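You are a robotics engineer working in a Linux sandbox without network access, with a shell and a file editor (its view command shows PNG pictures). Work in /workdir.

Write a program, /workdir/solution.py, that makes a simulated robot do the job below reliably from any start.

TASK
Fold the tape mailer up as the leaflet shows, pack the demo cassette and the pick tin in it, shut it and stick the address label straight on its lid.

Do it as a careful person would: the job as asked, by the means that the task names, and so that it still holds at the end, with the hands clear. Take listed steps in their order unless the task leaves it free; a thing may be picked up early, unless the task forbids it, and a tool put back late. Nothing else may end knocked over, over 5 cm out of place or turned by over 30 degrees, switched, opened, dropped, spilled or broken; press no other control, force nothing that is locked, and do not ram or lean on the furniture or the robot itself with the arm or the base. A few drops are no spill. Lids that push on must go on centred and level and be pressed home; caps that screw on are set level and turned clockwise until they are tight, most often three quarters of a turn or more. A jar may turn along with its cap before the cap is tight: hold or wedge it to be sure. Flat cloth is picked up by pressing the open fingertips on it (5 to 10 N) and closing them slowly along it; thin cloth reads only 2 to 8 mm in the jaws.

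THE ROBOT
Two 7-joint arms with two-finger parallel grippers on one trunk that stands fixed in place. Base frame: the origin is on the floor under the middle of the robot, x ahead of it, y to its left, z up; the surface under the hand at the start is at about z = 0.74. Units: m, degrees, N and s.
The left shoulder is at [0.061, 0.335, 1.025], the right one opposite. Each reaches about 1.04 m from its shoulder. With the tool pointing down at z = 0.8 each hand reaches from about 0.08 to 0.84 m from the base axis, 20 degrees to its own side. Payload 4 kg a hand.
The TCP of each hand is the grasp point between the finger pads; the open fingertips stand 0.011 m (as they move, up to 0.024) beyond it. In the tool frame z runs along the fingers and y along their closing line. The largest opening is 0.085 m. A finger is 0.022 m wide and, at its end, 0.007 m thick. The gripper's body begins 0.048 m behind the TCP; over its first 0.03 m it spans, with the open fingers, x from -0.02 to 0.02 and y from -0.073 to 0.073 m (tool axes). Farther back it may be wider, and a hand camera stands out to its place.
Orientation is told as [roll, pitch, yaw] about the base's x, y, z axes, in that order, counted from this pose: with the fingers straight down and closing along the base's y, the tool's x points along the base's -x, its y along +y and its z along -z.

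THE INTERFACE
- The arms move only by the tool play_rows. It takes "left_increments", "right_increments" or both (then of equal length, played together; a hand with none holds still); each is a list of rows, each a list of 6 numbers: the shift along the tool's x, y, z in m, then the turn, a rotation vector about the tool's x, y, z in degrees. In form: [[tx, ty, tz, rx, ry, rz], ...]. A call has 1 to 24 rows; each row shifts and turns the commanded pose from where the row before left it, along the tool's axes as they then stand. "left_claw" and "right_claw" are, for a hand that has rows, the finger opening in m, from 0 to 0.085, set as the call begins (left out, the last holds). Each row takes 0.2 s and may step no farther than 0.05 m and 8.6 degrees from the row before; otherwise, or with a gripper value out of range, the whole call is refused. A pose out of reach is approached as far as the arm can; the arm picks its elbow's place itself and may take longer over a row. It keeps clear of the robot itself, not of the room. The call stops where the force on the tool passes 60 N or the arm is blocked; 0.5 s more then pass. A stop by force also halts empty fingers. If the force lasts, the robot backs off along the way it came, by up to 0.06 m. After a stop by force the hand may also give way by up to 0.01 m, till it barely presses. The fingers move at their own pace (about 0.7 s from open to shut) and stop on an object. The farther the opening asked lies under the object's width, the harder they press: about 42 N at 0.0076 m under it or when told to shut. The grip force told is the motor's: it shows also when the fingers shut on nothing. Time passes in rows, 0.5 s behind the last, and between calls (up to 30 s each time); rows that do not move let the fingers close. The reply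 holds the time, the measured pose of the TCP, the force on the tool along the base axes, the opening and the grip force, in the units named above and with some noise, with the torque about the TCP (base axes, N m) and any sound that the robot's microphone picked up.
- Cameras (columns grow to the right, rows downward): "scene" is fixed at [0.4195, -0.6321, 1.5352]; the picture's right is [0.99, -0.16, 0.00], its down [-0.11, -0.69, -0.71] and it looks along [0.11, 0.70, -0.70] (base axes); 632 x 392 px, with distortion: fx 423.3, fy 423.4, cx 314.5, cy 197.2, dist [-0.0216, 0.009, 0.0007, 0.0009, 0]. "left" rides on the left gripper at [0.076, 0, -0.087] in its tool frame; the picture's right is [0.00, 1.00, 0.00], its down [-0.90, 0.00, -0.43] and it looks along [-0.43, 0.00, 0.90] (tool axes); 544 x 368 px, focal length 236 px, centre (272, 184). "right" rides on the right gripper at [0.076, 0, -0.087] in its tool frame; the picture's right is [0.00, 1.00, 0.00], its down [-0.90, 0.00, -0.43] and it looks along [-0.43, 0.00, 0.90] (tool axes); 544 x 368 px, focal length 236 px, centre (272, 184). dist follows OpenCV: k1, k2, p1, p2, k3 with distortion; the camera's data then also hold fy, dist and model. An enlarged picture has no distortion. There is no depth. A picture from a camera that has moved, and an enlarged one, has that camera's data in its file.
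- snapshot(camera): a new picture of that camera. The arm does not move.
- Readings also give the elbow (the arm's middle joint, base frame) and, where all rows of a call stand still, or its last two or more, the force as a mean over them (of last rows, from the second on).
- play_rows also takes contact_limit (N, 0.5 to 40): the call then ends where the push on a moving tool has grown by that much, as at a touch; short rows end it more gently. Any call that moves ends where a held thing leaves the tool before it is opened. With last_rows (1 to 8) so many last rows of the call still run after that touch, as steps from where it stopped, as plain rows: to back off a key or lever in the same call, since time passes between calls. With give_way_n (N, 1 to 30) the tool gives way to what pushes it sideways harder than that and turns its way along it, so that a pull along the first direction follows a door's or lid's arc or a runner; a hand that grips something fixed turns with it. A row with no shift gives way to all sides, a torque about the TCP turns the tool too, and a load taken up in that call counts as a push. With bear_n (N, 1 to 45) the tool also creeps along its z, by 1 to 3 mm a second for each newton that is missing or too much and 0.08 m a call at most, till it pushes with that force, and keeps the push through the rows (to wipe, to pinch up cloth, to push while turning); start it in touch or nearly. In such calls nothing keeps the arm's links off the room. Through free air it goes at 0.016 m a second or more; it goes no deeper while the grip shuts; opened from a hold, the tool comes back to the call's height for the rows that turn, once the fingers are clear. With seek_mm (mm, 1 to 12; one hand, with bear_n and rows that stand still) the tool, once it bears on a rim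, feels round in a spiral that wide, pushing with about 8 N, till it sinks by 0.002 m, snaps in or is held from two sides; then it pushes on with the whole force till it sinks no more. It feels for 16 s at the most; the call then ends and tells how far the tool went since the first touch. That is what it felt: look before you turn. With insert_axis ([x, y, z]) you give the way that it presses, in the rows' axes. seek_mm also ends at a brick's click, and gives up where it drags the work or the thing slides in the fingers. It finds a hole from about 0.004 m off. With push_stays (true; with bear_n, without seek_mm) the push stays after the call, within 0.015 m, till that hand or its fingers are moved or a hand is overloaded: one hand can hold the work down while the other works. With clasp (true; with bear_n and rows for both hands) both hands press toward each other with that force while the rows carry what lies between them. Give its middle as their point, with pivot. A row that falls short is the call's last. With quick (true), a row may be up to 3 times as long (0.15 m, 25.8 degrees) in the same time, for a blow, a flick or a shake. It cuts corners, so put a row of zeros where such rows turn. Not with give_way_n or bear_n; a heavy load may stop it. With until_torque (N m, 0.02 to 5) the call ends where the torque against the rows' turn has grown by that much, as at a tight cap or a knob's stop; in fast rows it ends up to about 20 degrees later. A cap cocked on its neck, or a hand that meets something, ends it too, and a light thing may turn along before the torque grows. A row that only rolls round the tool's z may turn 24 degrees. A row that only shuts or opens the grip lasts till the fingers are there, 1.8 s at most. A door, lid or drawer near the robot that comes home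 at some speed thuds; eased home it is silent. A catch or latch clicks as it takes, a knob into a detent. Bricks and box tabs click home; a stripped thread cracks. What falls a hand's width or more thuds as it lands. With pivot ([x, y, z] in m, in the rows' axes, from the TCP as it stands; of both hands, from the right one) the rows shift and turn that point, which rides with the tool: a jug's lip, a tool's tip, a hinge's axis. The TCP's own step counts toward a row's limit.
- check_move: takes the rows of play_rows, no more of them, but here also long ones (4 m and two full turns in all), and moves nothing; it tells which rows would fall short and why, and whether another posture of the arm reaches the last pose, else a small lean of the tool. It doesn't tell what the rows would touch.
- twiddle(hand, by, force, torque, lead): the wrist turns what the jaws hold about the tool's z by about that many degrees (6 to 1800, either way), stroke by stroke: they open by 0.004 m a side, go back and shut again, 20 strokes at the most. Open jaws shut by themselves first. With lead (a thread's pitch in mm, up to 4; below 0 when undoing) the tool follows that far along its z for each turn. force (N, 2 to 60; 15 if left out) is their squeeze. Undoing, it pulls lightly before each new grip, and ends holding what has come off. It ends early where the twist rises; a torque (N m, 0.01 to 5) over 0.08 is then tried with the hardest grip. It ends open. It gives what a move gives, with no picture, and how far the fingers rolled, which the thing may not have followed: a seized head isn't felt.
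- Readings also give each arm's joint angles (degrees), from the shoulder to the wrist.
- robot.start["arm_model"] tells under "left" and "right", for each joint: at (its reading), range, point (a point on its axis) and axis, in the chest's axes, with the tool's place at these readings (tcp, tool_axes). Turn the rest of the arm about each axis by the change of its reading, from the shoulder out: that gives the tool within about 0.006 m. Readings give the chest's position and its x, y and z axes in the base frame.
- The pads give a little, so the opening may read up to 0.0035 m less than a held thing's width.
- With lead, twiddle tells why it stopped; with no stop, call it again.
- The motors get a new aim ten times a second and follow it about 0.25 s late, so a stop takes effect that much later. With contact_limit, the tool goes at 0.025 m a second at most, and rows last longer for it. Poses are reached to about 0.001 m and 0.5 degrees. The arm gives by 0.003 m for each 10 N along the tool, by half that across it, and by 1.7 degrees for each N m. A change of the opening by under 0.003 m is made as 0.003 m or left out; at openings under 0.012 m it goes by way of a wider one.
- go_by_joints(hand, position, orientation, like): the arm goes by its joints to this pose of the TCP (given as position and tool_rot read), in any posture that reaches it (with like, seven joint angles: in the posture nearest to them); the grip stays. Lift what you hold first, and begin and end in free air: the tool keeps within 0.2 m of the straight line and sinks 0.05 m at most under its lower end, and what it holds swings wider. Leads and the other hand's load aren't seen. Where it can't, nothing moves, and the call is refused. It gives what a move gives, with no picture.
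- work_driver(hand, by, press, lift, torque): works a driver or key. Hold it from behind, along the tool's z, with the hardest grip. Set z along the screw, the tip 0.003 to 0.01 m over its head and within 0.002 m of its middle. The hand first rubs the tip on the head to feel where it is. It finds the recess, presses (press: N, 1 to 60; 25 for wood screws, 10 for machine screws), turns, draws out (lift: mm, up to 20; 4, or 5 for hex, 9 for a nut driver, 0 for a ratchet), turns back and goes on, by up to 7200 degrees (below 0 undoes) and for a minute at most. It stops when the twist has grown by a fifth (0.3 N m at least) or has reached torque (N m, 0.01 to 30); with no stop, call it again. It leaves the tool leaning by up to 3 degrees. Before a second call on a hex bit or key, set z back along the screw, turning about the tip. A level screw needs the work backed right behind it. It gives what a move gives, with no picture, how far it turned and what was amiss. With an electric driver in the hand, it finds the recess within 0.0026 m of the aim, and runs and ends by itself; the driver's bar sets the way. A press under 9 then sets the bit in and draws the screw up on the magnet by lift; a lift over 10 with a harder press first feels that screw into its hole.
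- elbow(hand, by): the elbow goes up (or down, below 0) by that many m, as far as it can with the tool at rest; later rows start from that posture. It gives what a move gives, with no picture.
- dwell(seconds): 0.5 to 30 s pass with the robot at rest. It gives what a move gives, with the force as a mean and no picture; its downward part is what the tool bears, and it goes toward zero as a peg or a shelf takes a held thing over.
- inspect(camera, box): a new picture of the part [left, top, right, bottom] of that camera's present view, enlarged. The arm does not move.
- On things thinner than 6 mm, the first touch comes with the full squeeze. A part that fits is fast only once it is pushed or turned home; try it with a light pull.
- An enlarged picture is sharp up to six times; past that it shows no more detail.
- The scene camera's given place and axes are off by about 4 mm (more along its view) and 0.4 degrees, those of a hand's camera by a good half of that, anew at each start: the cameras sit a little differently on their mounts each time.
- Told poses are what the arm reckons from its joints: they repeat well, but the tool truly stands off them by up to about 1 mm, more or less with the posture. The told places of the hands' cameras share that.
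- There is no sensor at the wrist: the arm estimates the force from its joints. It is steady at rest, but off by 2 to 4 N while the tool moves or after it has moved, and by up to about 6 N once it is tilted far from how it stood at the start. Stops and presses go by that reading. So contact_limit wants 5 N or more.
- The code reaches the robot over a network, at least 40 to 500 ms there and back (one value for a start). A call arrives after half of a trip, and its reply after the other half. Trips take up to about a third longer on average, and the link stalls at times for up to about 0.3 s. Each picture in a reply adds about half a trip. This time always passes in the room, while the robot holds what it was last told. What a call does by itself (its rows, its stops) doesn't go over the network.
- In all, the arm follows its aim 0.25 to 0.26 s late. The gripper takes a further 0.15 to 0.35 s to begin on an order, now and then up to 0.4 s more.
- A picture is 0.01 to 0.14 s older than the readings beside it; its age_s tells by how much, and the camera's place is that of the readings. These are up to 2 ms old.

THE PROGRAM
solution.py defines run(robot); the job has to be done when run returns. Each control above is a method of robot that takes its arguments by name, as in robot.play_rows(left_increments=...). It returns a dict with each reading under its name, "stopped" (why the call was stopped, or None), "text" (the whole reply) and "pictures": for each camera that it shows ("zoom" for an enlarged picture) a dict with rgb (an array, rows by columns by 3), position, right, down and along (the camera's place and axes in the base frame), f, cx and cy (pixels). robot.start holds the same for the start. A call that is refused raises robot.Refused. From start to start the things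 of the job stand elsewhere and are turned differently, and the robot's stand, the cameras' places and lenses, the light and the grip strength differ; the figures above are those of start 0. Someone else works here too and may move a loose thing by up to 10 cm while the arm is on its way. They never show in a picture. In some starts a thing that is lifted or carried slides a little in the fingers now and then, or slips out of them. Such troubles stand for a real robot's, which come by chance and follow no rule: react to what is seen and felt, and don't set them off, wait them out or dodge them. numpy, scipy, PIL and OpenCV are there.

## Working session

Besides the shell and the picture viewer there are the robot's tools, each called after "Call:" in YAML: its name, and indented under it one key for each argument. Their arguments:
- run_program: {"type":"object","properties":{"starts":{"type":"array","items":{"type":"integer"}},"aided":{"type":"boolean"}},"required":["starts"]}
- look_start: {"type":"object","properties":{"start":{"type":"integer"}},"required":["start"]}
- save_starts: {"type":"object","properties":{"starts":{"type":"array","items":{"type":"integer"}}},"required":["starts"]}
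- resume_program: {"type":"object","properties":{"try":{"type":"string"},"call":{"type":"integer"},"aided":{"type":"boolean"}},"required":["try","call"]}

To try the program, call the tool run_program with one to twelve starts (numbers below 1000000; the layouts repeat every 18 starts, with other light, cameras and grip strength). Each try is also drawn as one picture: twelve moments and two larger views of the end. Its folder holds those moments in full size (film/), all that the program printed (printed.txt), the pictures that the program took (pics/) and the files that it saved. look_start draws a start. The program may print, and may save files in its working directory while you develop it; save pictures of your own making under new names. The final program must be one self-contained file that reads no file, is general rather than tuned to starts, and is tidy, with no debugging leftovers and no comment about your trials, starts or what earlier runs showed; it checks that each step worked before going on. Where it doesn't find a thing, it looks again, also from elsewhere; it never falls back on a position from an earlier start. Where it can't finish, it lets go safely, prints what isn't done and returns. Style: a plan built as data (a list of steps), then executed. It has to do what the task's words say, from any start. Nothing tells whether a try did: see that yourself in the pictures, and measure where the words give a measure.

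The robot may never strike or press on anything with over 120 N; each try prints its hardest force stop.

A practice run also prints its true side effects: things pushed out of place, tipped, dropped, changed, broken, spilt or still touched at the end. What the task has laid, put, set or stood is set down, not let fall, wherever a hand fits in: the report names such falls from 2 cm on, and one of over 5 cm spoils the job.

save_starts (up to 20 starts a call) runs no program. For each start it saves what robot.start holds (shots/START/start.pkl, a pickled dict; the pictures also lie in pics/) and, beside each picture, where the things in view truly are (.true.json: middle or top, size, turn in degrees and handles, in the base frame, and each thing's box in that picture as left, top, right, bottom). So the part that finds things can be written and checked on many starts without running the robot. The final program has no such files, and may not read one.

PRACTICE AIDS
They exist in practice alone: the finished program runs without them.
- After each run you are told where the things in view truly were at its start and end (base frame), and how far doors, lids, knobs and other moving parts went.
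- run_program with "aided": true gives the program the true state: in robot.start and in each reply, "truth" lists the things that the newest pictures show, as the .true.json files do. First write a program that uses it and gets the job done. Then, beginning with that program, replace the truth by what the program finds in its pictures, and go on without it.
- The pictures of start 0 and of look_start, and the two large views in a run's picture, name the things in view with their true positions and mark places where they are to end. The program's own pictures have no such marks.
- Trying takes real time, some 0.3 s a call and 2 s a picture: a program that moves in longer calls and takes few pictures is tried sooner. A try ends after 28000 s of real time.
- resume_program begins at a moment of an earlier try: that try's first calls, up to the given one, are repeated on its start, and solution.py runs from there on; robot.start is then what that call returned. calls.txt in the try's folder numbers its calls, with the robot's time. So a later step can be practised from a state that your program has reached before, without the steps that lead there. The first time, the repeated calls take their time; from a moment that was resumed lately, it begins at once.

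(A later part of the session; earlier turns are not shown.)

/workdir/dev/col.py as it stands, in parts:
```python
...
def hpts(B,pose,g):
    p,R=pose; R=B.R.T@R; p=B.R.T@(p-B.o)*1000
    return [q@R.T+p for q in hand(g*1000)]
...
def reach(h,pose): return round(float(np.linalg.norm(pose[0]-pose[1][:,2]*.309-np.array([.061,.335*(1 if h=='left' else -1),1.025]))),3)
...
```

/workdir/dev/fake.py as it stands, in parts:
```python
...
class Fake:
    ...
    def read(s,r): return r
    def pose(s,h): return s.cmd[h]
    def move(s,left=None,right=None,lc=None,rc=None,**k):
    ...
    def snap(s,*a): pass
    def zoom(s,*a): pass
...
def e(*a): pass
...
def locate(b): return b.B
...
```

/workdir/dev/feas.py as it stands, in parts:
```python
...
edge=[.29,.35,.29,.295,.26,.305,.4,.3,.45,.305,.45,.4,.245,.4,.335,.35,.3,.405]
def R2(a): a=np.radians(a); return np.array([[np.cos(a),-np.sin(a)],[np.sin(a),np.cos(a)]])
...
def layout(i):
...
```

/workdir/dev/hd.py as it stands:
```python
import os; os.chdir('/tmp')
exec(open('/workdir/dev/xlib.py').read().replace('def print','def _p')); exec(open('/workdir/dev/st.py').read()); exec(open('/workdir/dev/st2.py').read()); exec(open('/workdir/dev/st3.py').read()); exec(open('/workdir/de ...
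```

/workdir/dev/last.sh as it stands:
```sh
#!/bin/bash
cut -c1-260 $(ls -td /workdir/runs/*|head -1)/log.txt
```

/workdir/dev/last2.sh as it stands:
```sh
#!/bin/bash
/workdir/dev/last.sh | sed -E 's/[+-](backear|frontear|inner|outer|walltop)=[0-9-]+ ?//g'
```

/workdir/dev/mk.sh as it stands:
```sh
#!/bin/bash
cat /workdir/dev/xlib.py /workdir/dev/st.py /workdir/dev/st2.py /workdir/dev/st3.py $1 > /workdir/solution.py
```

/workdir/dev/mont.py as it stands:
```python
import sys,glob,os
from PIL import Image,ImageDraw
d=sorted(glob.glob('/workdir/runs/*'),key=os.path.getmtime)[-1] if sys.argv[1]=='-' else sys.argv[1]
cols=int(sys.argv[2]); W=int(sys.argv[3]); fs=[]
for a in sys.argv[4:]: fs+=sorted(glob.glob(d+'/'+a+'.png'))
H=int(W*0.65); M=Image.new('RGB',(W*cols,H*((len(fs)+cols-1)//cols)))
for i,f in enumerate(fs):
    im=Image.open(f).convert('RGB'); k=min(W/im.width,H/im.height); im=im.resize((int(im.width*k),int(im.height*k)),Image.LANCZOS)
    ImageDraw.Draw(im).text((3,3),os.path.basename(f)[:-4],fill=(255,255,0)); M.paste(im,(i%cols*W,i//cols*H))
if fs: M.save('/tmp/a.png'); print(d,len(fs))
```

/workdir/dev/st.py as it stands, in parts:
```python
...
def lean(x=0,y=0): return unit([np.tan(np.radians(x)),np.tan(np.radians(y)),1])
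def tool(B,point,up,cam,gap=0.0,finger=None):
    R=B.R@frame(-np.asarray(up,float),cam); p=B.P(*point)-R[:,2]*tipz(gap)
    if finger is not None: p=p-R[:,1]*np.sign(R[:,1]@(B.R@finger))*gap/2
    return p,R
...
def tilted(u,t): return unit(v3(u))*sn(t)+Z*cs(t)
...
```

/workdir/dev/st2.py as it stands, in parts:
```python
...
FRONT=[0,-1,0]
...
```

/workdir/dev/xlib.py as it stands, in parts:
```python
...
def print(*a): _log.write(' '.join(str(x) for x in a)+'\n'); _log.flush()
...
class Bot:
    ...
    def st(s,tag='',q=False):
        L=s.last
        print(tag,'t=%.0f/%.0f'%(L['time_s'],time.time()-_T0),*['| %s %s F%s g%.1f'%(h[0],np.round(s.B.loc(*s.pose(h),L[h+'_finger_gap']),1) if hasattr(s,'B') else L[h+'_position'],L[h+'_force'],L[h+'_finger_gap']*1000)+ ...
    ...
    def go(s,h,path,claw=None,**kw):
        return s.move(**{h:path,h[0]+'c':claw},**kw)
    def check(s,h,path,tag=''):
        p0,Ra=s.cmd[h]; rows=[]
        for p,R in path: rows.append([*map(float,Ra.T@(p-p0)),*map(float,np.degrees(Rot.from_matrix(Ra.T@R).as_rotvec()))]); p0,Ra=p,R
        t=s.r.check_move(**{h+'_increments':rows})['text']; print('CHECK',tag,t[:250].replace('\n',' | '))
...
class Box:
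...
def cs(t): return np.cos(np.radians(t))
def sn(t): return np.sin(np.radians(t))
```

View /tmp/a.png

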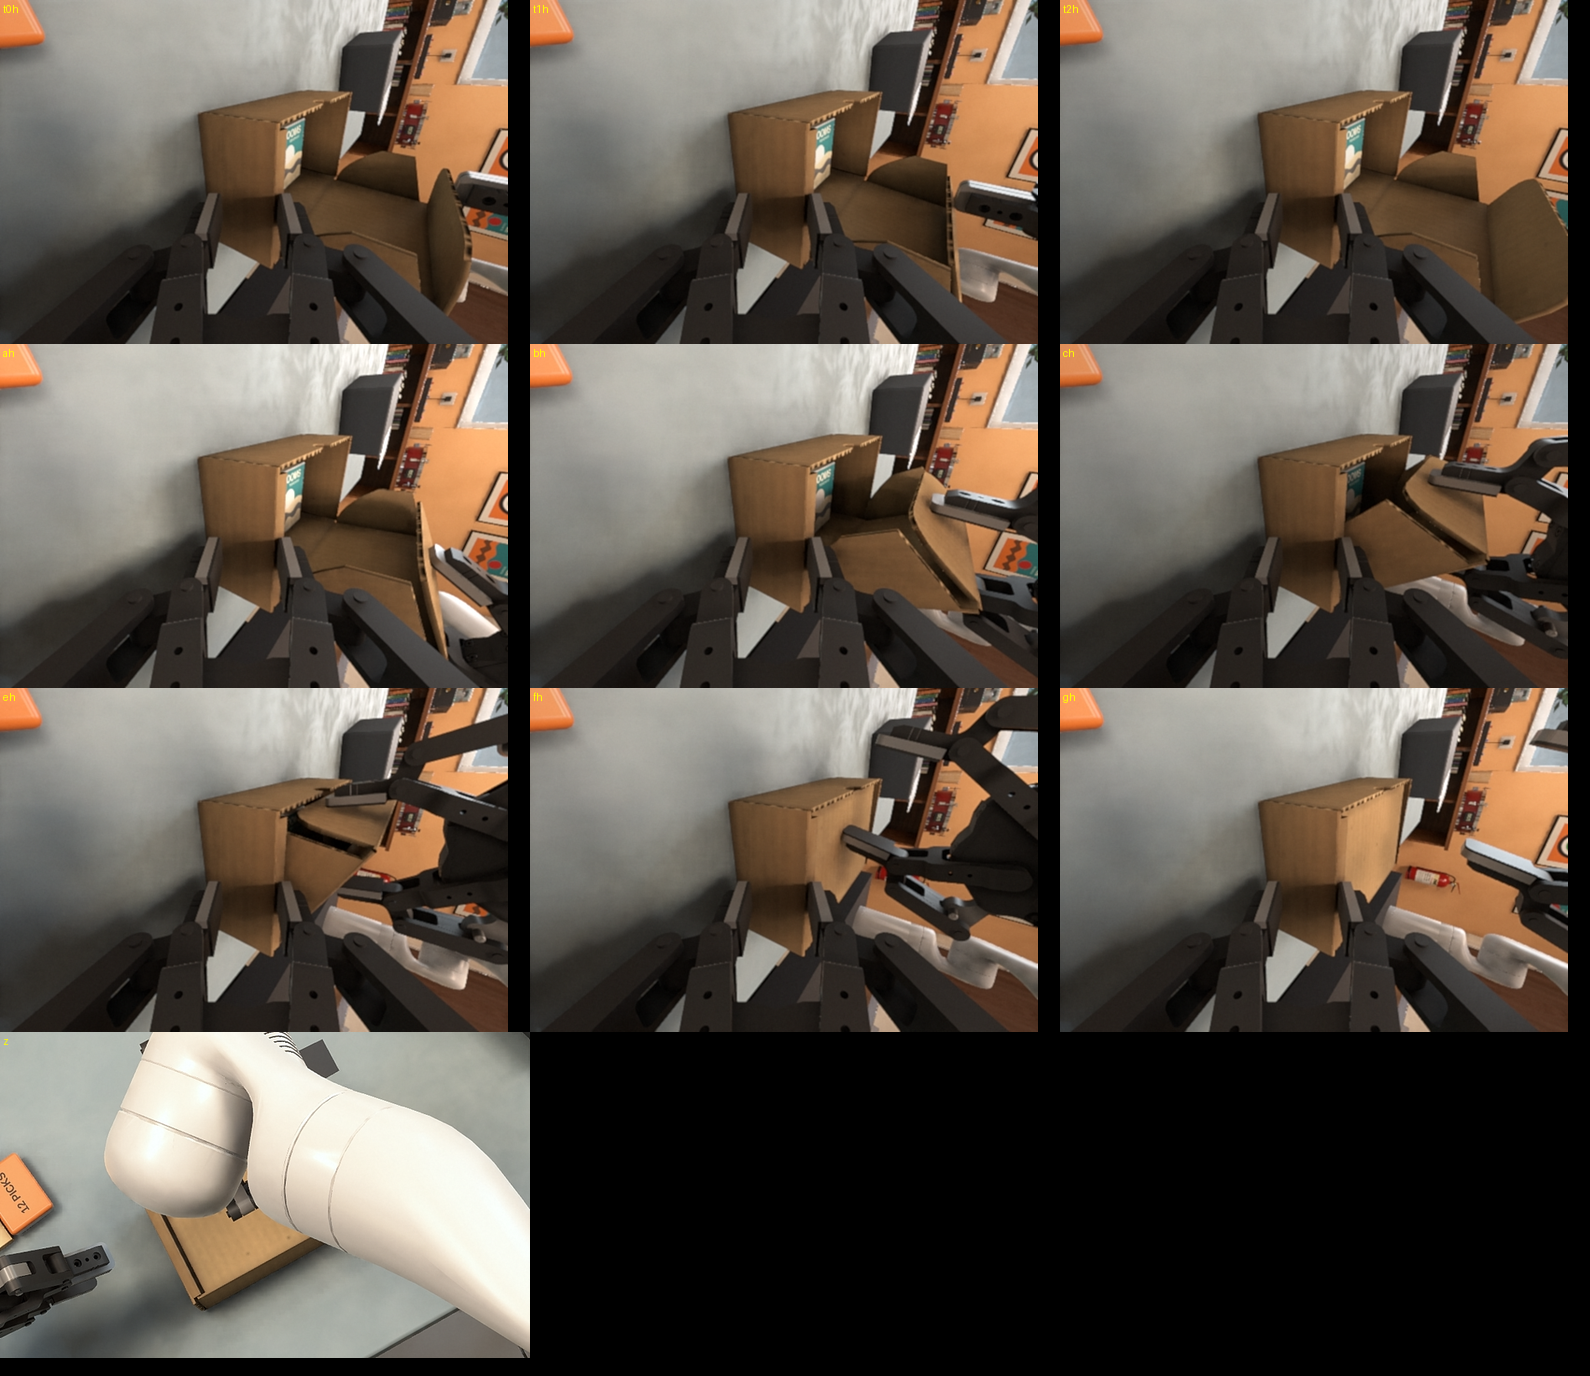

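```bash
cd /workdir/dev; tail -5 ../runs/065_start9/calls.txt; cat fake.py; cat c4.py; python3 - <<'E'
import json,glob
for f in sorted(glob.glob('/workdir/shots/9/**/*.true.json',recursive=True)):
    print(f)
    for t in json.load(open(f)) if isinstance(json.load(open(f)),list) else json.load(open(f)).get('things',[]):
        if 'label' in t['name'] or 'lid' in t['name']: print(t)
E
ls /workdir/shots/9 /workdir/shots/9/pics; ls /workdir/start0/pics
```

```text
309 451.4 s snapshot
310 451.9 s inspect
311 453.7 s play_rows
312 464.4 s dwell
313 464.6 s inspect
exec(open('/workdir/dev/hd.py').read())
class FR:
    def dwell(s,**k): return {}
class Fake:
    def __init__(s,B,cmd,gap={'left':0,'right':0}):
        s.B=B; s.cmd=dict(cmd); s.gap=dict(gap); s.rec=[]; s.r=FR(); s.keep={}; s.heard=False; s.n=0
        s.last={h+k:v for h in SIDE for k,v in(('_force',np.zeros(3)),('_finger_gap',.003))}; s.last.update(time_s=0,text='')
    def read(s,r): return r
    def pose(s,h): return s.cmd[h]
    def move(s,left=None,right=None,lc=None,rc=None,**k):
        s.n+=1
        if lc is not None: s.gap['left']=lc
        if rc is not None: s.gap['right']=rc
        P={h:(p if isinstance(p,list) else [p]) for h,p in(('left',left),('right',right)) if p is not None}
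        for i in range(len(next(iter(P.values())))):
            c0=dict(s.cmd); k=max(1,max(int(np.linalg.norm(P[h][i][0]-c0[h][0])/.025) for h in P))
            for j in range(1,k+1):
                for h in P:
                    (p0,R0_),(p,R)=c0[h],P[h][i]; s.cmd[h]=(p0+(p-p0)*j/k,R0_@Rot.from_rotvec(Rot.from_matrix(R0_.T@R).as_rotvec()*j/k).as_matrix())
                s.rec.append((s.n,i,dict(s.cmd),dict(s.gap),list(P)))
    def go(s,h,path,claw=None,**k): s.move(**{h:path,h[0]+'c':claw})
    def claw(s,h,g): s.gap[h]=g
    def snap(s,*a): pass
    def zoom(s,*a): pass
    def angles(s,*a): pass
def e(*a): pass
def look(*a,**k): pass
def locate(b): return b.B
def report(b,A,only=None,lim=6,hlim=10):
    for n,i,c,g,mv in b.rec:
        out={}
        for h in mv:
            d={k:v for k,v in clear(b.B,c[h],g[h],A,lim).items() if (only is None or k[2:] in only) and k!='f:table' and k!='f:base'}
            if d: out[h[0]]=d
            r=reach(h,c[h])
            if not .27<r<.725: out[h[0]+'reach']=r
        d=hh(b.B,c['left'],g['left'],c['right'],g['right'])
        if d<hlim: out['hh']=d
        if out: print(n,i,out)
def obst(b,obs,lim=15):
    for n,i,c,g,mv in b.rec:
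        for h in mv:
            p,R=c[h]; P=np.vstack(hand(g[h]*1000))/1000@R.T+p
            for name,(x,y,a,w,d,top) in obs.items():
                q=(P-[x,y,0])@Rz(a); dd=np.linalg.norm(np.maximum(np.c_[np.abs(q[:,:2])-[w,d],q[:,2]-top],0),axis=1).min()*1000
                if dd<lim: print('OBST',n,i,h,name,round(dd))
O9={'feeder':(.513,-.256,-75,.06,.059,.816),'label':(.46,-.27,-75,.04,.028,.817),'board':(.58,.339,9,.07,.075,.77),'cassette':(.575,.369,9,.055,.009,.822)}
exec(open('/workdir/dev/fake.py').read())
B=Box((.45,.06),90); s=1
A={'front':89,'back':91,'lid':0,'tuck':18,'fear+':90,'bear+':90,'out+':90,'top+':80,'in+':100,'fear-':90,'bear-':90,'out-':90,'top-':80,'in-':100,'wing+':86,'wing-':86}
b=Fake(B,{'left':tool(B,(170,-20,150),lean(40,-10),FRONT),'right':tool(B,(-110,0,230),lean(-10,0),FRONT)})
L=edge_hold(b,'left'); tuck_down(b,'right'); shut(b,'right')
report(b,A,only=['front','back','top+','top-'],lim=8); obst(b,O9); print([reach('right',r[2]['right']) for r in b.rec][::3])
for n,i,c,g,mv in b.rec:
    if n==3: print(clear(B,c['right'],g['right'],A,12),end='')
    if n==7: print(clear(B,c['right'],g['right'],{**A,'tuck':68},12),end='')
/workdir/shots/9/pics/000_left.true.json
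{'name': 'address label', 'centre': [0.46, -0.27, 0.816], 'size': [0.08, 0.056, 0.0], 'yaw': -75.0, 'tilt': 0, 'foot_top_z': [0.815, 0.816]}
{'name': 'tape mailer lid', 'centre': [0.426, -0.05, 0.741], 'moves': 'turns', 'axis': [-0.89, 0.45, 0.0], 'pivot': [0.447, -0.007, 0.741], 'now': -0.0, 'shut_open': [90.0, 0.0], 'box': [0, 0, 14, 109]}
{'name': 'tape mailer left lid wing', 'centre': [0.507, -0.091, 0.741], 'handles': [[0.519, -0.108, 0.741]], 'moves': 'turns', 'axis': [-0.45, -0.89, 0.0], 'pivot': [0.491, -0.081, 0.741], 'now': 0.0, 'shut_open': [90.0, 0.0], 'box': [0, 104, 9, 120]}
{'name': 'label feeder', 'centre': [0.513, -0.256, 0.777], 'size': [0.12, 0.118, 0.075], 'yaw': -75.0, 'tilt': 0, 'foot_top_z': [0.74, 0.815]}
/workdir/shots/9/pics/000_right.true.json
{'name': 'address label', 'centre': [0.46, -0.27, 0.816], 'size': [0.08, 0.056, 0.0], 'yaw': -75.0, 'tilt': 0, 'foot_top_z': [0.815, 0.816], 'box': [111, 110, 179, 161]}
{'name': 'tape mailer lid', 'centre': [0.426, -0.05, 0.741], 'moves': 'turns', 'axis': [-0.89, 0.45, 0.0], 'pivot': [0.447, -0.007, 0.741], 'now': -0.0, 'shut_open': [90.0, 0.0], 'box': [250, 46, 342, 154]}
{'name': 'tape mailer left lid wing', 'centre': [0.507, -0.091, 0.741], 'handles': [[0.519, -0.108, 0.741]], 'moves': 'turns', 'axis': [-0.45, -0.89, 0.0], 'pivot': [0.491, -0.081, 0.741], 'now': 0.0, 'shut_open': [90.0, 0.0], 'box': [251, 133, 296, 166]}
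{'name': 'label feeder', 'centre': [0.513, -0.256, 0.777], 'size': [0.12, 0.118, 0.075], 'yaw': -75.0, 'tilt': 0, 'foot_top_z': [0.74, 0.815], 'box': [113, 120, 221, 209]}
/workdir/shots/9/pics/000_scene.true.json
{'name': 'address label', 'centre': [0.46, -0.27, 0.816], 'size': [0.08, 0.056, 0.0], 'yaw': -75.0, 'tilt': 0, 'foot_top_z': [0.815, 0.816], 'box': [373, 167, 410, 204]}
{'name': 'tape mailer lid', 'centre': [0.426, -0.05, 0.741], 'moves': 'turns', 'axis': [-0.89, 0.45, 0.0], 'pivot': [0.447, -0.007, 0.741], 'now': -0.0, 'shut_open': [90.0, 0.0], 'box': [299, 218, 339, 276]}
{'name': 'tape mailer left lid wing', 'centre': [0.507, -0.091, 0.741], 'handles': [[0.519, -0.108, 0.741]], 'moves': 'turns', 'axis': [-0.45, -0.89, 0.0], 'pivot': [0.491, -0.081, 0.741], 'now': 0.0, 'shut_open': [90.0, 0.0], 'box': [300, 201, 333, 219]}
{'name': 'label feeder', 'centre': [0.513, -0.256, 0.777], 'size': [0.12, 0.118, 0.075], 'yaw': -75.0, 'tilt': 0, 'foot_top_z': [0.74, 0.815], 'box': [358, 140, 405, 208]}
/workdir/shots/9:
pics
start.pkl

/workdir/shots/9/pics:
000_left.json
000_left.png
000_left.true.json
000_right.json
000_right.png
000_right.true.json
000_scene.json
000_scene.png
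000_scene.true.json
000_left.json
000_left.png
000_right.json
000_right.png
000_scene.json
000_scene.png
```

View /workdir/runs/065_start9/film.png

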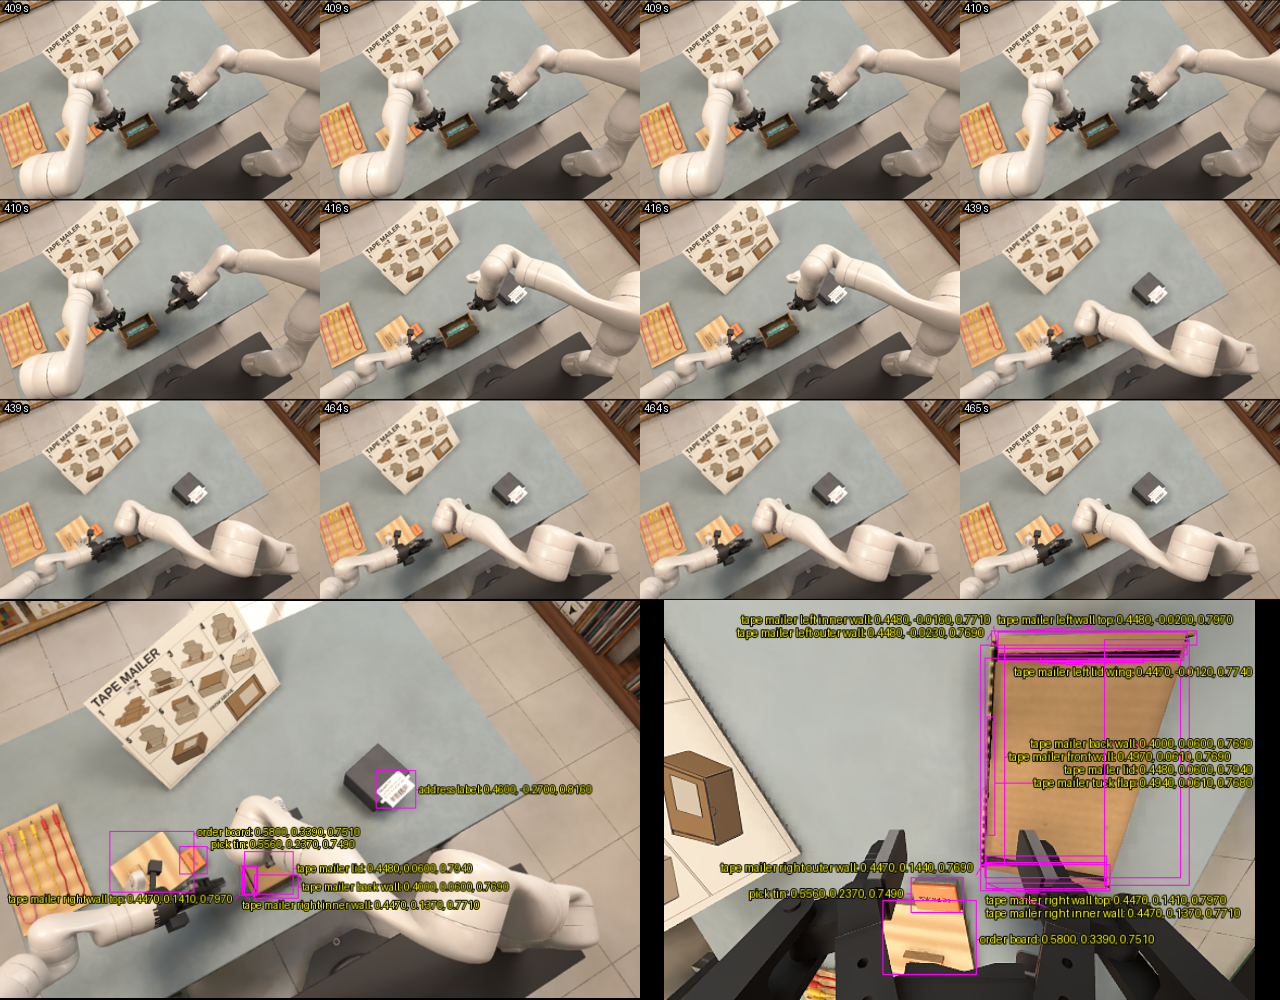

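```bash
cd /workdir/dev; cat > e46.py <<'E'
def run(robot):
    b=Bot(robot); B=locate(b); F=Box((.46,-.27),-75,.816); b.st(q=1)
    b.move(left=[tool(B,(220,0,220),lean(20,0),FRONT)],right=[tool(B,(-80,0,220),lean(0,0),[-1,-1,0])],v=.045,lc=.085,rc=.085)
    b.go('right',[tool(F,(0,-70,60),Z,[0,1,0])],v=.045); b.snap('right','a'); b.zoom('right',F.o,.05,'b'); print(b.truth['address label']); b.zoom('scene',F.o,.07,'c')
    P=tool(F,(50,-90,-10),tilted((1,-1),60),[0,0,1]); b.check('right',[P])
    b.go('right',[tool(F,(50,-90,60),tilted((1,-1),30),[0,1,1]),P],v=.04); b.snap('right','d'); b.zoom('right',F.o,.05,'e'); b.st(q=1)
    b.zoom('scene',[.72,-.02,.85],.08,'f')
E
./mk.sh e46.py; cat hd.py | head -60
```

```text
import os; os.chdir('/tmp')
exec(open('/workdir/dev/xlib.py').read().replace('def print','def _p')); exec(open('/workdir/dev/st.py').read()); exec(open('/workdir/dev/st2.py').read()); exec(open('/workdir/dev/st3.py').read()); exec(open('/workdir/dev/col.py').read())
```

Call:
resume_program:
  try: "065_start9"
  call: 313
  aided: true

```text
start 9: the program ran to its end; ended at 478 s after 14 calls; force stops 0; side effects: none; picture: runs/066_start9/film.png
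truly, at the start (base frame, m): tape mailer middle [0.494, 0.085, 0.741], turned 153.0 degrees; demo cassette middle [0.575, 0.369, 0.786], turned 9.0 degrees; tape mailer inside top [0.492, 0.082, 0.743], turned 153.0 degrees; pick tin middle [0.587, 0.3, 0.76], turned 9.0 degrees; address label middle [0.46, -0.27, 0.816], turned -75.0 degrees; order board middle [0.58, 0.339, 0.751], turned 9.0 degrees; tape mailer right front ear middle [0.438, 0.198, 0.741], turned to -0.0 degrees (shut 90.0, open 0.0); tape mailer front wall middle [0.529, 0.153, 0.741], turned to 0.0 degrees (shut 90.0, open 0.0); tape mailer lid middle [0.426, -0.05, 0.741], turned to -0.0 degrees (shut 90.0, open 0.0); tape mailer left lid wing middle [0.507, -0.091, 0.741], turned to 0.0 degrees (shut 90.0, open 0.0); tape mailer tuck flap middle [0.393, -0.113, 0.741], turned to -0.0 degrees (shut 90.0, open 0.0); tape mailer left front ear middle [0.618, 0.107, 0.741], turned to -0.0 degrees (shut 90.0, open 0.0); label feeder middle [0.513, -0.256, 0.777], turned -75.0 degrees; tape mailer back wall middle [0.46, 0.017, 0.741], turned to -0.0 degrees (shut 90.0, open 0.0); tape mailer right outer wall middle [0.395, 0.136, 0.741], turned to -0.0 degrees (shut 90.0, open 0.0); tape mailer left back ear middle [0.55, -0.027, 0.741], turned to 0.0 degrees (shut 90.0, open 0.0)
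truly, at the end (base frame, m): tape mailer middle [0.448, 0.06, 0.741], turned 90.0 degrees; demo cassette middle [0.437, 0.062, 0.751], turned 90.0 degrees; tape mailer inside top [0.444, 0.06, 0.743], turned 90.0 degrees; pick tin middle [0.556, 0.237, 0.749], turned 9.0 degrees; address label middle [0.46, -0.27, 0.816], turned -75.0 degrees; label feeder middle [0.513, -0.256, 0.777], turned -75.0 degrees; tape mailer right wall top middle [0.447, 0.141, 0.797], turned to 78.5 degrees (shut 90.0, open 0.0); tape mailer right outer wall middle [0.447, 0.144, 0.769], turned to 89.6 degrees (shut 90.0, open 0.0); tape mailer right lid wing middle [0.446, 0.133, 0.774], turned to 88.9 degrees (shut 90.0, open 0.0); tape mailer right inner wall middle [0.447, 0.137, 0.771], turned to 100.6 degrees (shut 90.0, open 0.0); order board middle [0.58, 0.339, 0.751], turned 9.0 degrees; tape mailer lid middle [0.448, 0.06, 0.794], turned to 91.4 degrees (shut 90.0, open 0.0); tape mailer back wall middle [0.4, 0.06, 0.769], turned to 91.3 degrees (shut 90.0, open 0.0); tape mailer tuck flap middle [0.494, 0.061, 0.768], turned to 88.1 degrees (shut 90.0, open 0.0); tape mailer front wall middle [0.497, 0.061, 0.769], turned to 89.1 degrees (shut 90.0, open 0.0); tape mailer left outer wall middle [0.448, -0.023, 0.769], turned to 89.6 degrees (shut 90.0, open 0.0)
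truly, parts that move: tape mailer right front ear turns from 90 (shut) to 0 (open) degrees: -0 at the start, -0 to 90.1 on the way, 89.4 at the end; tape mailer front wall turns from 90 (shut) to 0 (open) degrees: 0 at the start, 0 to 89.6 on the way, 89.1 at the end; tape mailer lid turns from 90 (shut) to 0 (open) degrees: -0 at the start, -4 to 91.4 on the way, 91.4 at the end; tape mailer left lid wing turns from 90 (shut) to 0 (open) degrees: 0 at the start, 0 to 88.9 on the way, 88.9 at the end; tape mailer tuck flap turns from 90 (shut) to 0 (open) degrees: -0 at the start, -0 to 116.1 on the way, 88.1 at the end; tape mailer left front ear turns from 90 (shut) to 0 (open) degrees: -0 at the start, -0 to -0 on the way, -0 at the end; tape mailer back wall turns from 90 (shut) to 0 (open) degrees: -0 at the start, -0 to 91.4 on the way, 91.3 at the end; tape mailer right outer wall turns from 90 (shut) to 0 (open) degrees: -0 at the start, -0 to 90.5 on the way, 89.6 at the end
```

```bash
cd /workdir/dev; ./last2.sh; python3 mont.py - 3 560 a b c d e f
```

```text
loc back=91 front=89 -lidwing=89 lid=91 +lidwing=89 tuckflap=88 [0.448, 0.06, 0.741] 90.0
 t=465/118 | l [130.8  -1.6 100.5] F[-1.1, 0.7, -0.5] g30.0 q[-44, 52, -37, 113, -35, 44, 45] | r [ 14.9 -52.  123.7] F[0.4, -2.3, 0.6] g58.0 q[62, 42, 24, 81, -8, 50, -130]
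{'name': 'address label', 'centre': [0.46, -0.27, 0.816], 'size': [0.08, 0.056, 0.0], 'yaw': -75.0, 'tilt': 0, 'foot_top_z': [0.815, 0.816]}
CHECK  every row is in reach
 t=476/139 | l [224.6   0.4 231.9] F[0.1, -0.6, -0.1] g85.3 q[-29, 19, -25, 102, -14, 63, 11] | r [-410.    68.4   72.4] F[0.7, -1.6, 0.2] g84.8 q[-95, 74, -59, 130, 6, 23, 106]
/workdir/runs/066_start9 6
```

View /tmp/a.png

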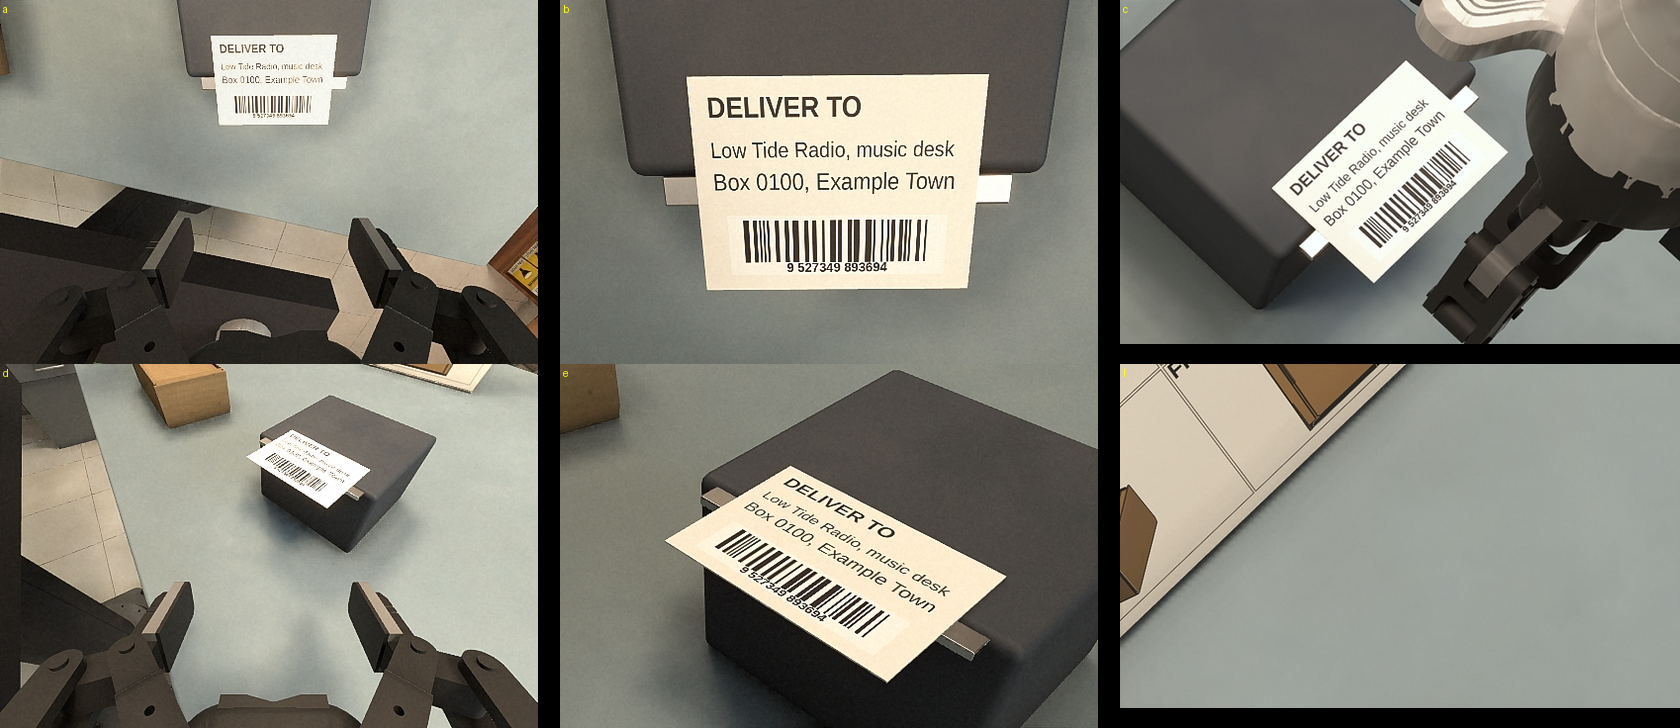

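```bash
cd /workdir/dev; cat feas.py | head -40; cat col.py; ls /workdir/runs/00*/ | head -60; ls /tmp/*.png | head -30
```

```text
import json,numpy as np,cv2,sys
from scipy import ndimage as ni
half=[(0,-104.5),(80,-104.5),(100,-101),(125,-86),(125,-50.5),(139,-50.5),(139,-46.5),(198,-43.5),(201,0),(198,43.5),(139,46.5),(139,50.5),(125,50.5),(125,86),(100,101),(100,123),(118,147),(118,176),(72.5,199),(67.5,228),(62,242),(48,247.6),(0,247.6)]
OUT=np.array(half+[(-x,y) for x,y in half[::-1]])/1000
pts=np.vstack([np.linspace(a,b,max(2,int(np.linalg.norm(b-a)/.01)+1)) for a,b in zip(OUT[:-1],OUT[1:])])
leaf=[(.766,.314,.84,-.1),(.91,.167,.796,-.24),(.814,.43,.853,.014),(.82,.23,.736,-.2),(.685,.21,.787,-.2),(.775,.305,.817,-.115),(.907,.326,.862,-.11),(.718,.365,.814,-.04),(.98,.155,.9,-.24),(.76,.224,.9,-.17),(.862,.43,1,.03),(.877,.25,.85,-.19),(.784,.155,.71,-.27),(.94,.31,.916,-.12),(.754,.19,.84,-.226),(.865,.185,.838,-.235),(.82,.34,.838,-.085),(.87,.28,.937,-.136)]
edge=[.29,.35,.29,.295,.26,.305,.4,.3,.45,.305,.45,.4,.245,.4,.335,.35,.3,.405]
def R2(a): a=np.radians(a); return np.array([[np.cos(a),-np.sin(a)],[np.sin(a),np.cos(a)]])
feed={0:(.55,-.27,-115),2:(.56,-.23,-88),5:(.59,-.24,-123),10:(.68,-.17,-75),15:(.54,-.36,-88),16:(.55,-.26,-120),17:(.61,-.3,-115)}
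def layout(i):
    th={}
    for c in ['scene','left','right']:
        for t in json.load(open(f'../shots/{i}/pics/000_{c}.true.json'))['things']: th[t['name']]=t
    if 'label feeder' in th: f=(*th['label feeder']['centre'][:2],th['label feeder']['yaw'])
    elif 'address label' in th: l=th['address label']; f=(*(l['centre'][:2]+R2(l['yaw'])@[0,.055]),l['yaw'])
    else: f=feed[i]
    if 'order board' in th: b=(*th['order board']['centre'][:2],th['order board']['yaw'])
    else: b=(.756,.313,46)
    return (*th['tape mailer']['centre'][:2],th['tape mailer']['yaw']),b,f
if __name__=='__main__':
  for i in range(18):
    m,b,f=layout(i); s=.002
    M=np.zeros((700,700),'u1'); px=lambda p:np.round((np.array(p)-[-.1,-.7])/s).astype('i4')[...,::-1]
    for o,(w,h) in((b,(.07,.075)),(f,(.06,.059))):
        cv2.fillPoly(M,[px(np.array([(w,h),(-w,h),(-w,-h),(w,-h)])@R2(o[2]).T+o[:2])],1)
    l=leaf[i]; cv2.fillPoly(M,[px([l[:2],l[2:],(1.2,l[3]),(1.2,l[1])])],1)
    D=ni.distance_transform_edt(1-M)*s
    xs=np.arange(.36,.72,.005); ys=np.arange(-.25,.33,.005); As=np.arange(0,360,3)
    C=np.zeros((len(As),len(xs),len(ys))); O=C.copy()
    for k,a in enumerate(As):
        q=pts@R2(a).T
        I=np.round((xs[:,None]+q[:,0]+.1)/s).astype(int); J=np.round((ys[:,None]+q[:,1]+.7)/s).astype(int)
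        C[k]=D[I[:,None,:],J[None,:,:]].min(2); O[k]=(edge[i]-(xs+q[:,0].min()))[:,None]
    st=(int(round(m[2]%360/3))%120,int(round((m[0]-.36)/.005)),int(round((m[1]+.25)/.005)))
    res=[]
    for tgt in(90,270):
      for ov in(.03,.08,.15):
        best=0
        for mg in(.004,.008,.012,.016,.02,.03):
            ok=(C>=mg)&((O<=ov)|(np.abs(As-tgt)<=12)[:,None,None])&(xs>edge[i]+.05)[None,:,None]
import numpy as np
from scipy.spatial import cKDTree
from scipy.spatial.transform import Rotation as Rot
import cv2
def _tipz(g): return float(np.interp(g,[0,20,40,60,75,85],[24,23.5,21.8,18.5,14.5,11]))
def _box(x0,x1,y0,y1,z0,z1,s=4):
    ax=[np.linspace(a,b,max(2,int(abs(b-a)/s)+2)) for a,b in((x0,x1),(y0,y1),(z0,z1))]
    G=np.stack(np.meshgrid(*ax,indexing='ij'),-1); m=np.ones(G.shape[:3],bool); m[1:-1,1:-1,1:-1]=0
    return G[m]
_c={}
def hand(g):
    g=round(g)
    if g in _c: return _c[g]
    t=_tipz(g); F=[];P=[]
    for s in(1,-1):
        F+=[_box(-11,11,s*g/2,s*(g/2+6.5),t-37.5,t,2.5),_box(-11,11,s*g/2,s*(g/2+13),t-40,t-6.5,2.5)]
        yo=61+12*g/85; zo=-64+10*g/85
        for k in np.linspace(0,1,14):
            y=(g/2+13)*(1-k)+yo*k; z=(t-40)*(1-k)+zo*k; w=14 if z>-35 else 19.5
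            P.append(_box(-w,w,s*(y-22),s*y,z-2,z+1))
        P.append(_box(-19.5,19.5,0,s*yo,zo-8,zo))
    P+=[_box(-19.5,19.5,-41,41,-103,-48),_box(62,97,-21,21,-116,-84),_box(30,62,-15,15,-121,-105),_box(-52,-30,-20,20,-121,-84),_box(30,77,-46,46,-166,-140)]
    a=np.linspace(0,6.283,50)
    P+=[np.c_[r*np.cos(a),r*np.sin(a),np.full(50,z)] for z in np.arange(-95,-350,-6) for r in[37.5 if z>-130 else 46]]
    _c[g]=(np.vstack(F),np.vstack(P)); return _c[g]
def _poly(v,s=2.5):
    v=np.array(v,float); lo,hi=v.min(0),v.max(0)
    G=np.stack(np.meshgrid(np.arange(lo[0],hi[0]+.1,s),np.arange(lo[1],hi[1]+.1,s)),-1).reshape(-1,2)
    G=G[[cv2.pointPolygonTest(v.astype('f4'),tuple(map(float,p)),False)>=0 for p in G]]
    E=np.vstack([np.linspace(a,b,int(np.linalg.norm(b-a)/s)+2) for a,b in zip(v,np.roll(v,-1,0))])
    G=np.vstack([G,E]); return np.c_[G,np.full(len(G),1.2)]
def _sym(h): return h+[(-x,y) for x,y in h[::-1]]
PAN={'base':(None,None,None,_poly(_sym([(83.5,-49),(83.5,49)]))),
 'front':('base',(0,-49),(0,-1),_poly(_sym([(80.5,-104.5),(80.5,-49)]))),
 'back':('base',(0,49),(0,1),_poly(_sym([(80.5,49),(80.5,104)]))),
 'lid':('back',(0,104),(0,1),_poly(_sym([(72.5,104),(72.5,199)]))),
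 'tuck':('lid',(0,199),(0,1),_poly(_sym([(67.5,199),(67.5,228),(66,236),(62,242),(56,246),(48,247.6)])))}
for s,n in((1,'+'),(-1,'-')):
    m=lambda v,q=1:_poly([(s*x,q*y) for x,y in v])
    ear=[(80,52),(121,52),(125,56.5),(125,86),(100,101),(80,102)]
    PAN['fear'+n]=('front',(s*80,0),(s,0),m(ear,-1)); PAN['bear'+n]=('back',(s*80,0),(s,0),m(ear))
    PAN['out'+n]=('base',(s*83.5,0),(s,0),m([(83.5,49),(139,50.5),(139,-50.5),(83.5,-49)]))
    PAN['top'+n]=('out'+n,(s*139,0),(s,0),m([(139,46.5),(145.2,46.5),(145.2,-46.5),(139,-46.5)]))
    PAN['in'+n]=('top'+n,(s*145.2,0),(s,0),m([(145.2,46.5),(198,43.5),(198,10),(201,8),(201,-8),(198,-10),(198,-43.5),(145.2,-46.5)]))
    PAN['wing'+n]=('lid',(s*72.5,0),(s,0),m([(72.5,106.5),(80,108),(86,111),(92,115),(100,123),(109,134),(118,147),(118,176),(72.5,192)]))
def place(n,P,A):
    while PAN[n][0]:
        par,h,u,_=PAN[n]; h=np.array([*h,1.2]); ax=np.cross([*u,0],[0,0,1])
        P=Rot.from_rotvec(ax*np.radians(A.get(n,0))).apply(P-h)+h; n=par
    return P
def cloud(A): return {n:place(n,PAN[n][3],A) for n in PAN}
def hpts(B,pose,g):
    p,R=pose; R=B.R.T@R; p=B.R.T@(p-B.o)*1000
    return [q@R.T+p for q in hand(g*1000)]
def clear(B,pose,g,A,lim=12):
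    F,P=hpts(B,pose,g); out={}
    tf,tp=cKDTree(F),cKDTree(P)
    for n,c in cloud(A).items():
        a,b=tf.query(c)[0].min()-1.2,tp.query(c)[0].min()-1.2
        if a<lim: out['f:'+n]=int(round(a))
        if b<lim: out['H:'+n]=int(round(b))
    if P[:,2].min()<lim: out['H:table']=int(P[:,2].min())
    if F[:,2].min()<lim: out['f:table']=int(F[:,2].min())
    return out
def hh(B,p1,g1,p2,g2): return int(cKDTree(np.vstack(hpts(B,p1,g1))).query(np.vstack(hpts(B,p2,g2))[::2])[0].min())
def reach(h,pose): return round(float(np.linalg.norm(pose[0]-pose[1][:,2]*.309-np.array([.061,.335*(1 if h=='left' else -1),1.025]))),3)
def draw(B,items,fn='/tmp/a.png',views=((0,2),(1,2),(0,1)),k=1.0):
    rows=[]
    for hands,A in items:
        row=[]
        for i,j in views:
            im=np.full((300,460,3),255,'u1'); c=np.vstack(list(cloud(A).values()))
            for P,col in [(np.vstack(hpts(B,p,g)),[(200,80,0),(0,150,0)][q]) for q,(p,g) in enumerate(hands)]+[(c,(0,90,200))]:
                u=(230+k*P[:,i]).astype(int); v=((280 if j==2 else 170)-k*P[:,j]).astype(int); m=(u>=0)&(u<460)&(v>=0)&(v<300); im[v[m],u[m]]=col
            row.append(im)
        rows.append(np.hstack(row))
    cv2.imwrite(fn,np.vstack(rows))
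/workdir/runs/002_start15/:
blank.png
calls.txt
feeder.png
film
film.png
leaf.png
leaf1.png
leaf2.png
leaf3.png
leaf4.png
pics
printed.txt
solution.py

/workdir/runs/003_start6/:
pics

/workdir/runs/004_start8/:
calls.txt
film
film.png
front0.png
front40.png
front85.png
pics
printed.txt
side0.png
side40.png
side85.png
solution.py

/workdir/runs/005_start8/:
a0.png
a1.png
a2.png
a3.png
calls.txt
film
film.png
pics
printed.txt
solution.py

/workdir/runs/006_start8/:
film
film.png
log.txt
pics
printed.txt
solution.py

/workdir/runs/007_start8/:
a0.png
a1.png
a2.png
a3.png
calls.txt
film
film.png
/tmp/a.png
/tmp/b.png
/tmp/m0.png
/tmp/m1.png
```

```bash
cd /workdir/dev; python3 mont.py /workdir/runs/002_start15 2 760 leaf leaf4; python3 - <<'E'
exec(open('feas.py').read().split("if __name__")[0])
for i in range(18):
    m,b,f=layout(i); l=np.array(f[:2])+R2(f[2])@[0,-.055]
    print(i,'box',m,'board',b,'feeder',np.round(f,3),'edge',edge[i])
E
```

```text
/workdir/runs/002_start15 2
0 box (0.487, 0.148, -158.0) board (0.613, 0.367, -42.0) feeder [   0.546   -0.28  -122.   ] edge 0.29
1 box (0.566, -0.045, 131.0) board (0.528, 0.24, 40.0) feeder [   0.579   -0.343 -116.   ] edge 0.35
2 box (0.471, 0.202, -119.0) board (0.529, 0.467, -57.0) feeder [  0.551  -0.222 -98.   ] edge 0.29
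3 box (0.459, -0.061, -2.0) board (0.54, 0.282, 178.0) feeder [  0.551  -0.42  -84.   ] edge 0.295
4 box (0.48, -0.055, -170.0) board (0.447, 0.224, 134.0) feeder [  0.549  -0.434 -86.   ] edge 0.26
5 box (0.489, 0.198, -128.0) board (0.497, 0.44, -116.0) feeder [  0.569  -0.242 -59.   ] edge 0.305
6 box (0.624, 0.094, -90.0) board (0.552, 0.363, -95.0) feeder [  0.636  -0.209 -81.   ] edge 0.4
7 box (0.492, 0.166, -120.0) board (0.488, 0.412, 100.0) feeder [   0.549   -0.215 -114.   ] edge 0.3
8 box (0.634, -0.029, -89.0) board (0.756, 0.313, 46) feeder [  0.644  -0.351 -82.   ] edge 0.45
9 box (0.494, 0.085, 153.0) board (0.58, 0.339, 9.0) feeder [  0.513  -0.256 -75.   ] edge 0.305
10 box (0.61, 0.083, -29.0) board (0.617, 0.489, 75.0) feeder [  0.683  -0.217 -75.   ] edge 0.45
11 box (0.574, 0.072, -59.0) board (0.557, 0.392, -129.0) feeder [  0.612  -0.26  -74.   ] edge 0.4
12 box (0.462, 0.031, -149.0) board (0.487, 0.273, 166.0) feeder [  0.433  -0.291 -87.   ] edge 0.245
13 box (0.628, -0.043, -22.0) board (0.546, 0.309, -143.0) feeder [   0.613   -0.241 -106.   ] edge 0.4
14 box (0.546, -0.026, -103.0) board (0.571, 0.294, -115.0) feeder [   0.571   -0.337 -104.   ] edge 0.335
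15 box (0.524, 0.007, -16.0) board (0.502, 0.339, 5.0) feeder [  0.534  -0.347 -90.   ] edge 0.35
16 box (0.485, 0.114, -74.0) board (0.452, 0.396, -78.0) feeder [   0.541   -0.27  -123.   ] edge 0.3
17 box (0.556, 0.011, 23.0) board (0.585, 0.41, -90.0) feeder [   0.62    -0.299 -115.   ] edge 0.405
```

View /tmp/a.png

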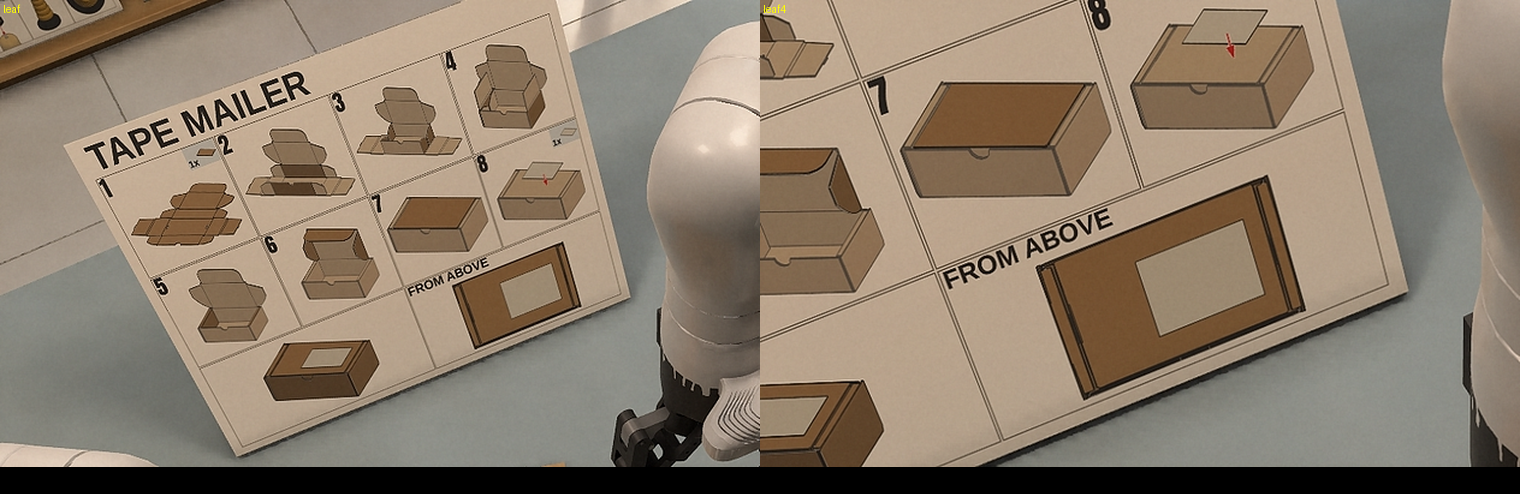

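```bash
cd /workdir/dev; cat > st4.py <<'E'
def label_pose(L,x=28,y=-19,z=0,al=18,phi=20,g=0,back=0):
    u=np.array([cs(phi),-sn(phi),0]); U=tilted(u,90-al); cam=np.cross(U,Z)
    p,R=tool(L,(x,y,z),U,cam,g); return p-R[:,2]*back,R
def lab(b,t=''):
    l=b.truth['address label']; print(t,{k:v for k,v in l.items() if k not in('name','box')})
E
sed -i 's/st3.py/st3.py st4.py/' mk.sh; cat mk.sh
cat > e47.py <<'E'
def run(robot):
    b=Bot(robot); B=locate(b); L=Box((.46,-.27),-75,.816); h='right'
    P=lambda **k:label_pose(L,**k)
    b.move(left=[tool(B,(60,40,220),lean(20,0),[-1,0,0])],right=[tool(L,(60,-80,60),tilted((1,-.5),60),[-.3,-1,1])],v=.045,lc=.085,rc=.02)
    b.go(h,[P(g=.02,back=.04,z=40,al=22),P(g=.02,back=.04)],v=.04); b.st(q=1)
    b.go('left',tool(L,(-130,-40,30),tilted((-1,-.2),55),[0,0,1]),v=.045)
    LK=lambda n:(b.zoom('left',b.pose(h)[0]+b.pose(h)[1][:,2]*.05,.06,n+'l'),b.snap(h,n+'r'),lab(b,n),e(b,h))
    b.go(h,P(g=.02),v=.01); LK('a')
    b.go(h,[P()]*3,claw=0); LK('b')
    b.go(h,P(z=8),v=.004); LK('c')
    b.go(h,P(z=25,back=.003),v=.006); LK('d')
    b.go(h,P(z=60,back=.01),v=.01); LK('e')
E
./mk.sh e47.py; cat > c5.py <<'E'
exec(open('/workdir/dev/fake.py').read()); exec(open('/workdir/dev/st4.py').read())
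B=Box((.448,.06),90); L=Box((.46,-.27),-75,.816)
for k in [dict(g=.02,back=.04,z=40,al=22),dict(g=.02,back=.04),dict(g=.02),{}]:
    P=label_pose(L,**k); print(reach('right',P),np.round(P[1],2).tolist(),np.vstack(hpts(L,P,k.get('g',0)))[:,2].min())
print(reach('left',tool(L,(-130,-40,30),tilted((-1,-.2),55),[0,0,1])), reach('left',tool(B,(60,40,220),lean(20,0),[-1,0,0])))
E
python3 c5.py
```

```text
#!/bin/bash
cat /workdir/dev/xlib.py /workdir/dev/st.py /workdir/dev/st2.py /workdir/dev/st3.py st4.py $1 > /workdir/solution.py
0.475 [[-1.0, 0.03, 0.08], [0.09, 0.37, 0.92], [0.0, 0.93, -0.37]] 27.33016077643051
0.488 [[-1.0, 0.03, 0.08], [0.09, 0.31, 0.95], [-0.0, 0.95, -0.31]] -22.336232561877335
0.47 [[-1.0, 0.03, 0.08], [0.09, 0.31, 0.95], [-0.0, 0.95, -0.31]] -34.69691233687522
0.47 [[-1.0, 0.03, 0.08], [0.09, 0.31, 0.95], [-0.0, 0.95, -0.31]] -31.129968983383932
0.32 0.438
```

```bash
cd /workdir/dev; sed -i 's/cam=np.cross(U,Z)/cam=np.cross(Z,U)/' st4.py; sed -i 's/\[-.3,-1,1\]/[.3,1,1]/' e47.py; ./mk.sh e47.py; python3 c5.py
```

```text
0.475 [[1.0, -0.03, 0.08], [-0.09, -0.37, 0.92], [-0.0, -0.93, -0.37]] 27.33016077643051
0.488 [[1.0, -0.03, 0.08], [-0.09, -0.31, 0.95], [0.0, -0.95, -0.31]] -22.336232561877335
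0.47 [[1.0, -0.03, 0.08], [-0.09, -0.31, 0.95], [0.0, -0.95, -0.31]] -34.69691233687522
0.47 [[1.0, -0.03, 0.08], [-0.09, -0.31, 0.95], [0.0, -0.95, -0.31]] -31.129968983383932
0.32 0.438
```

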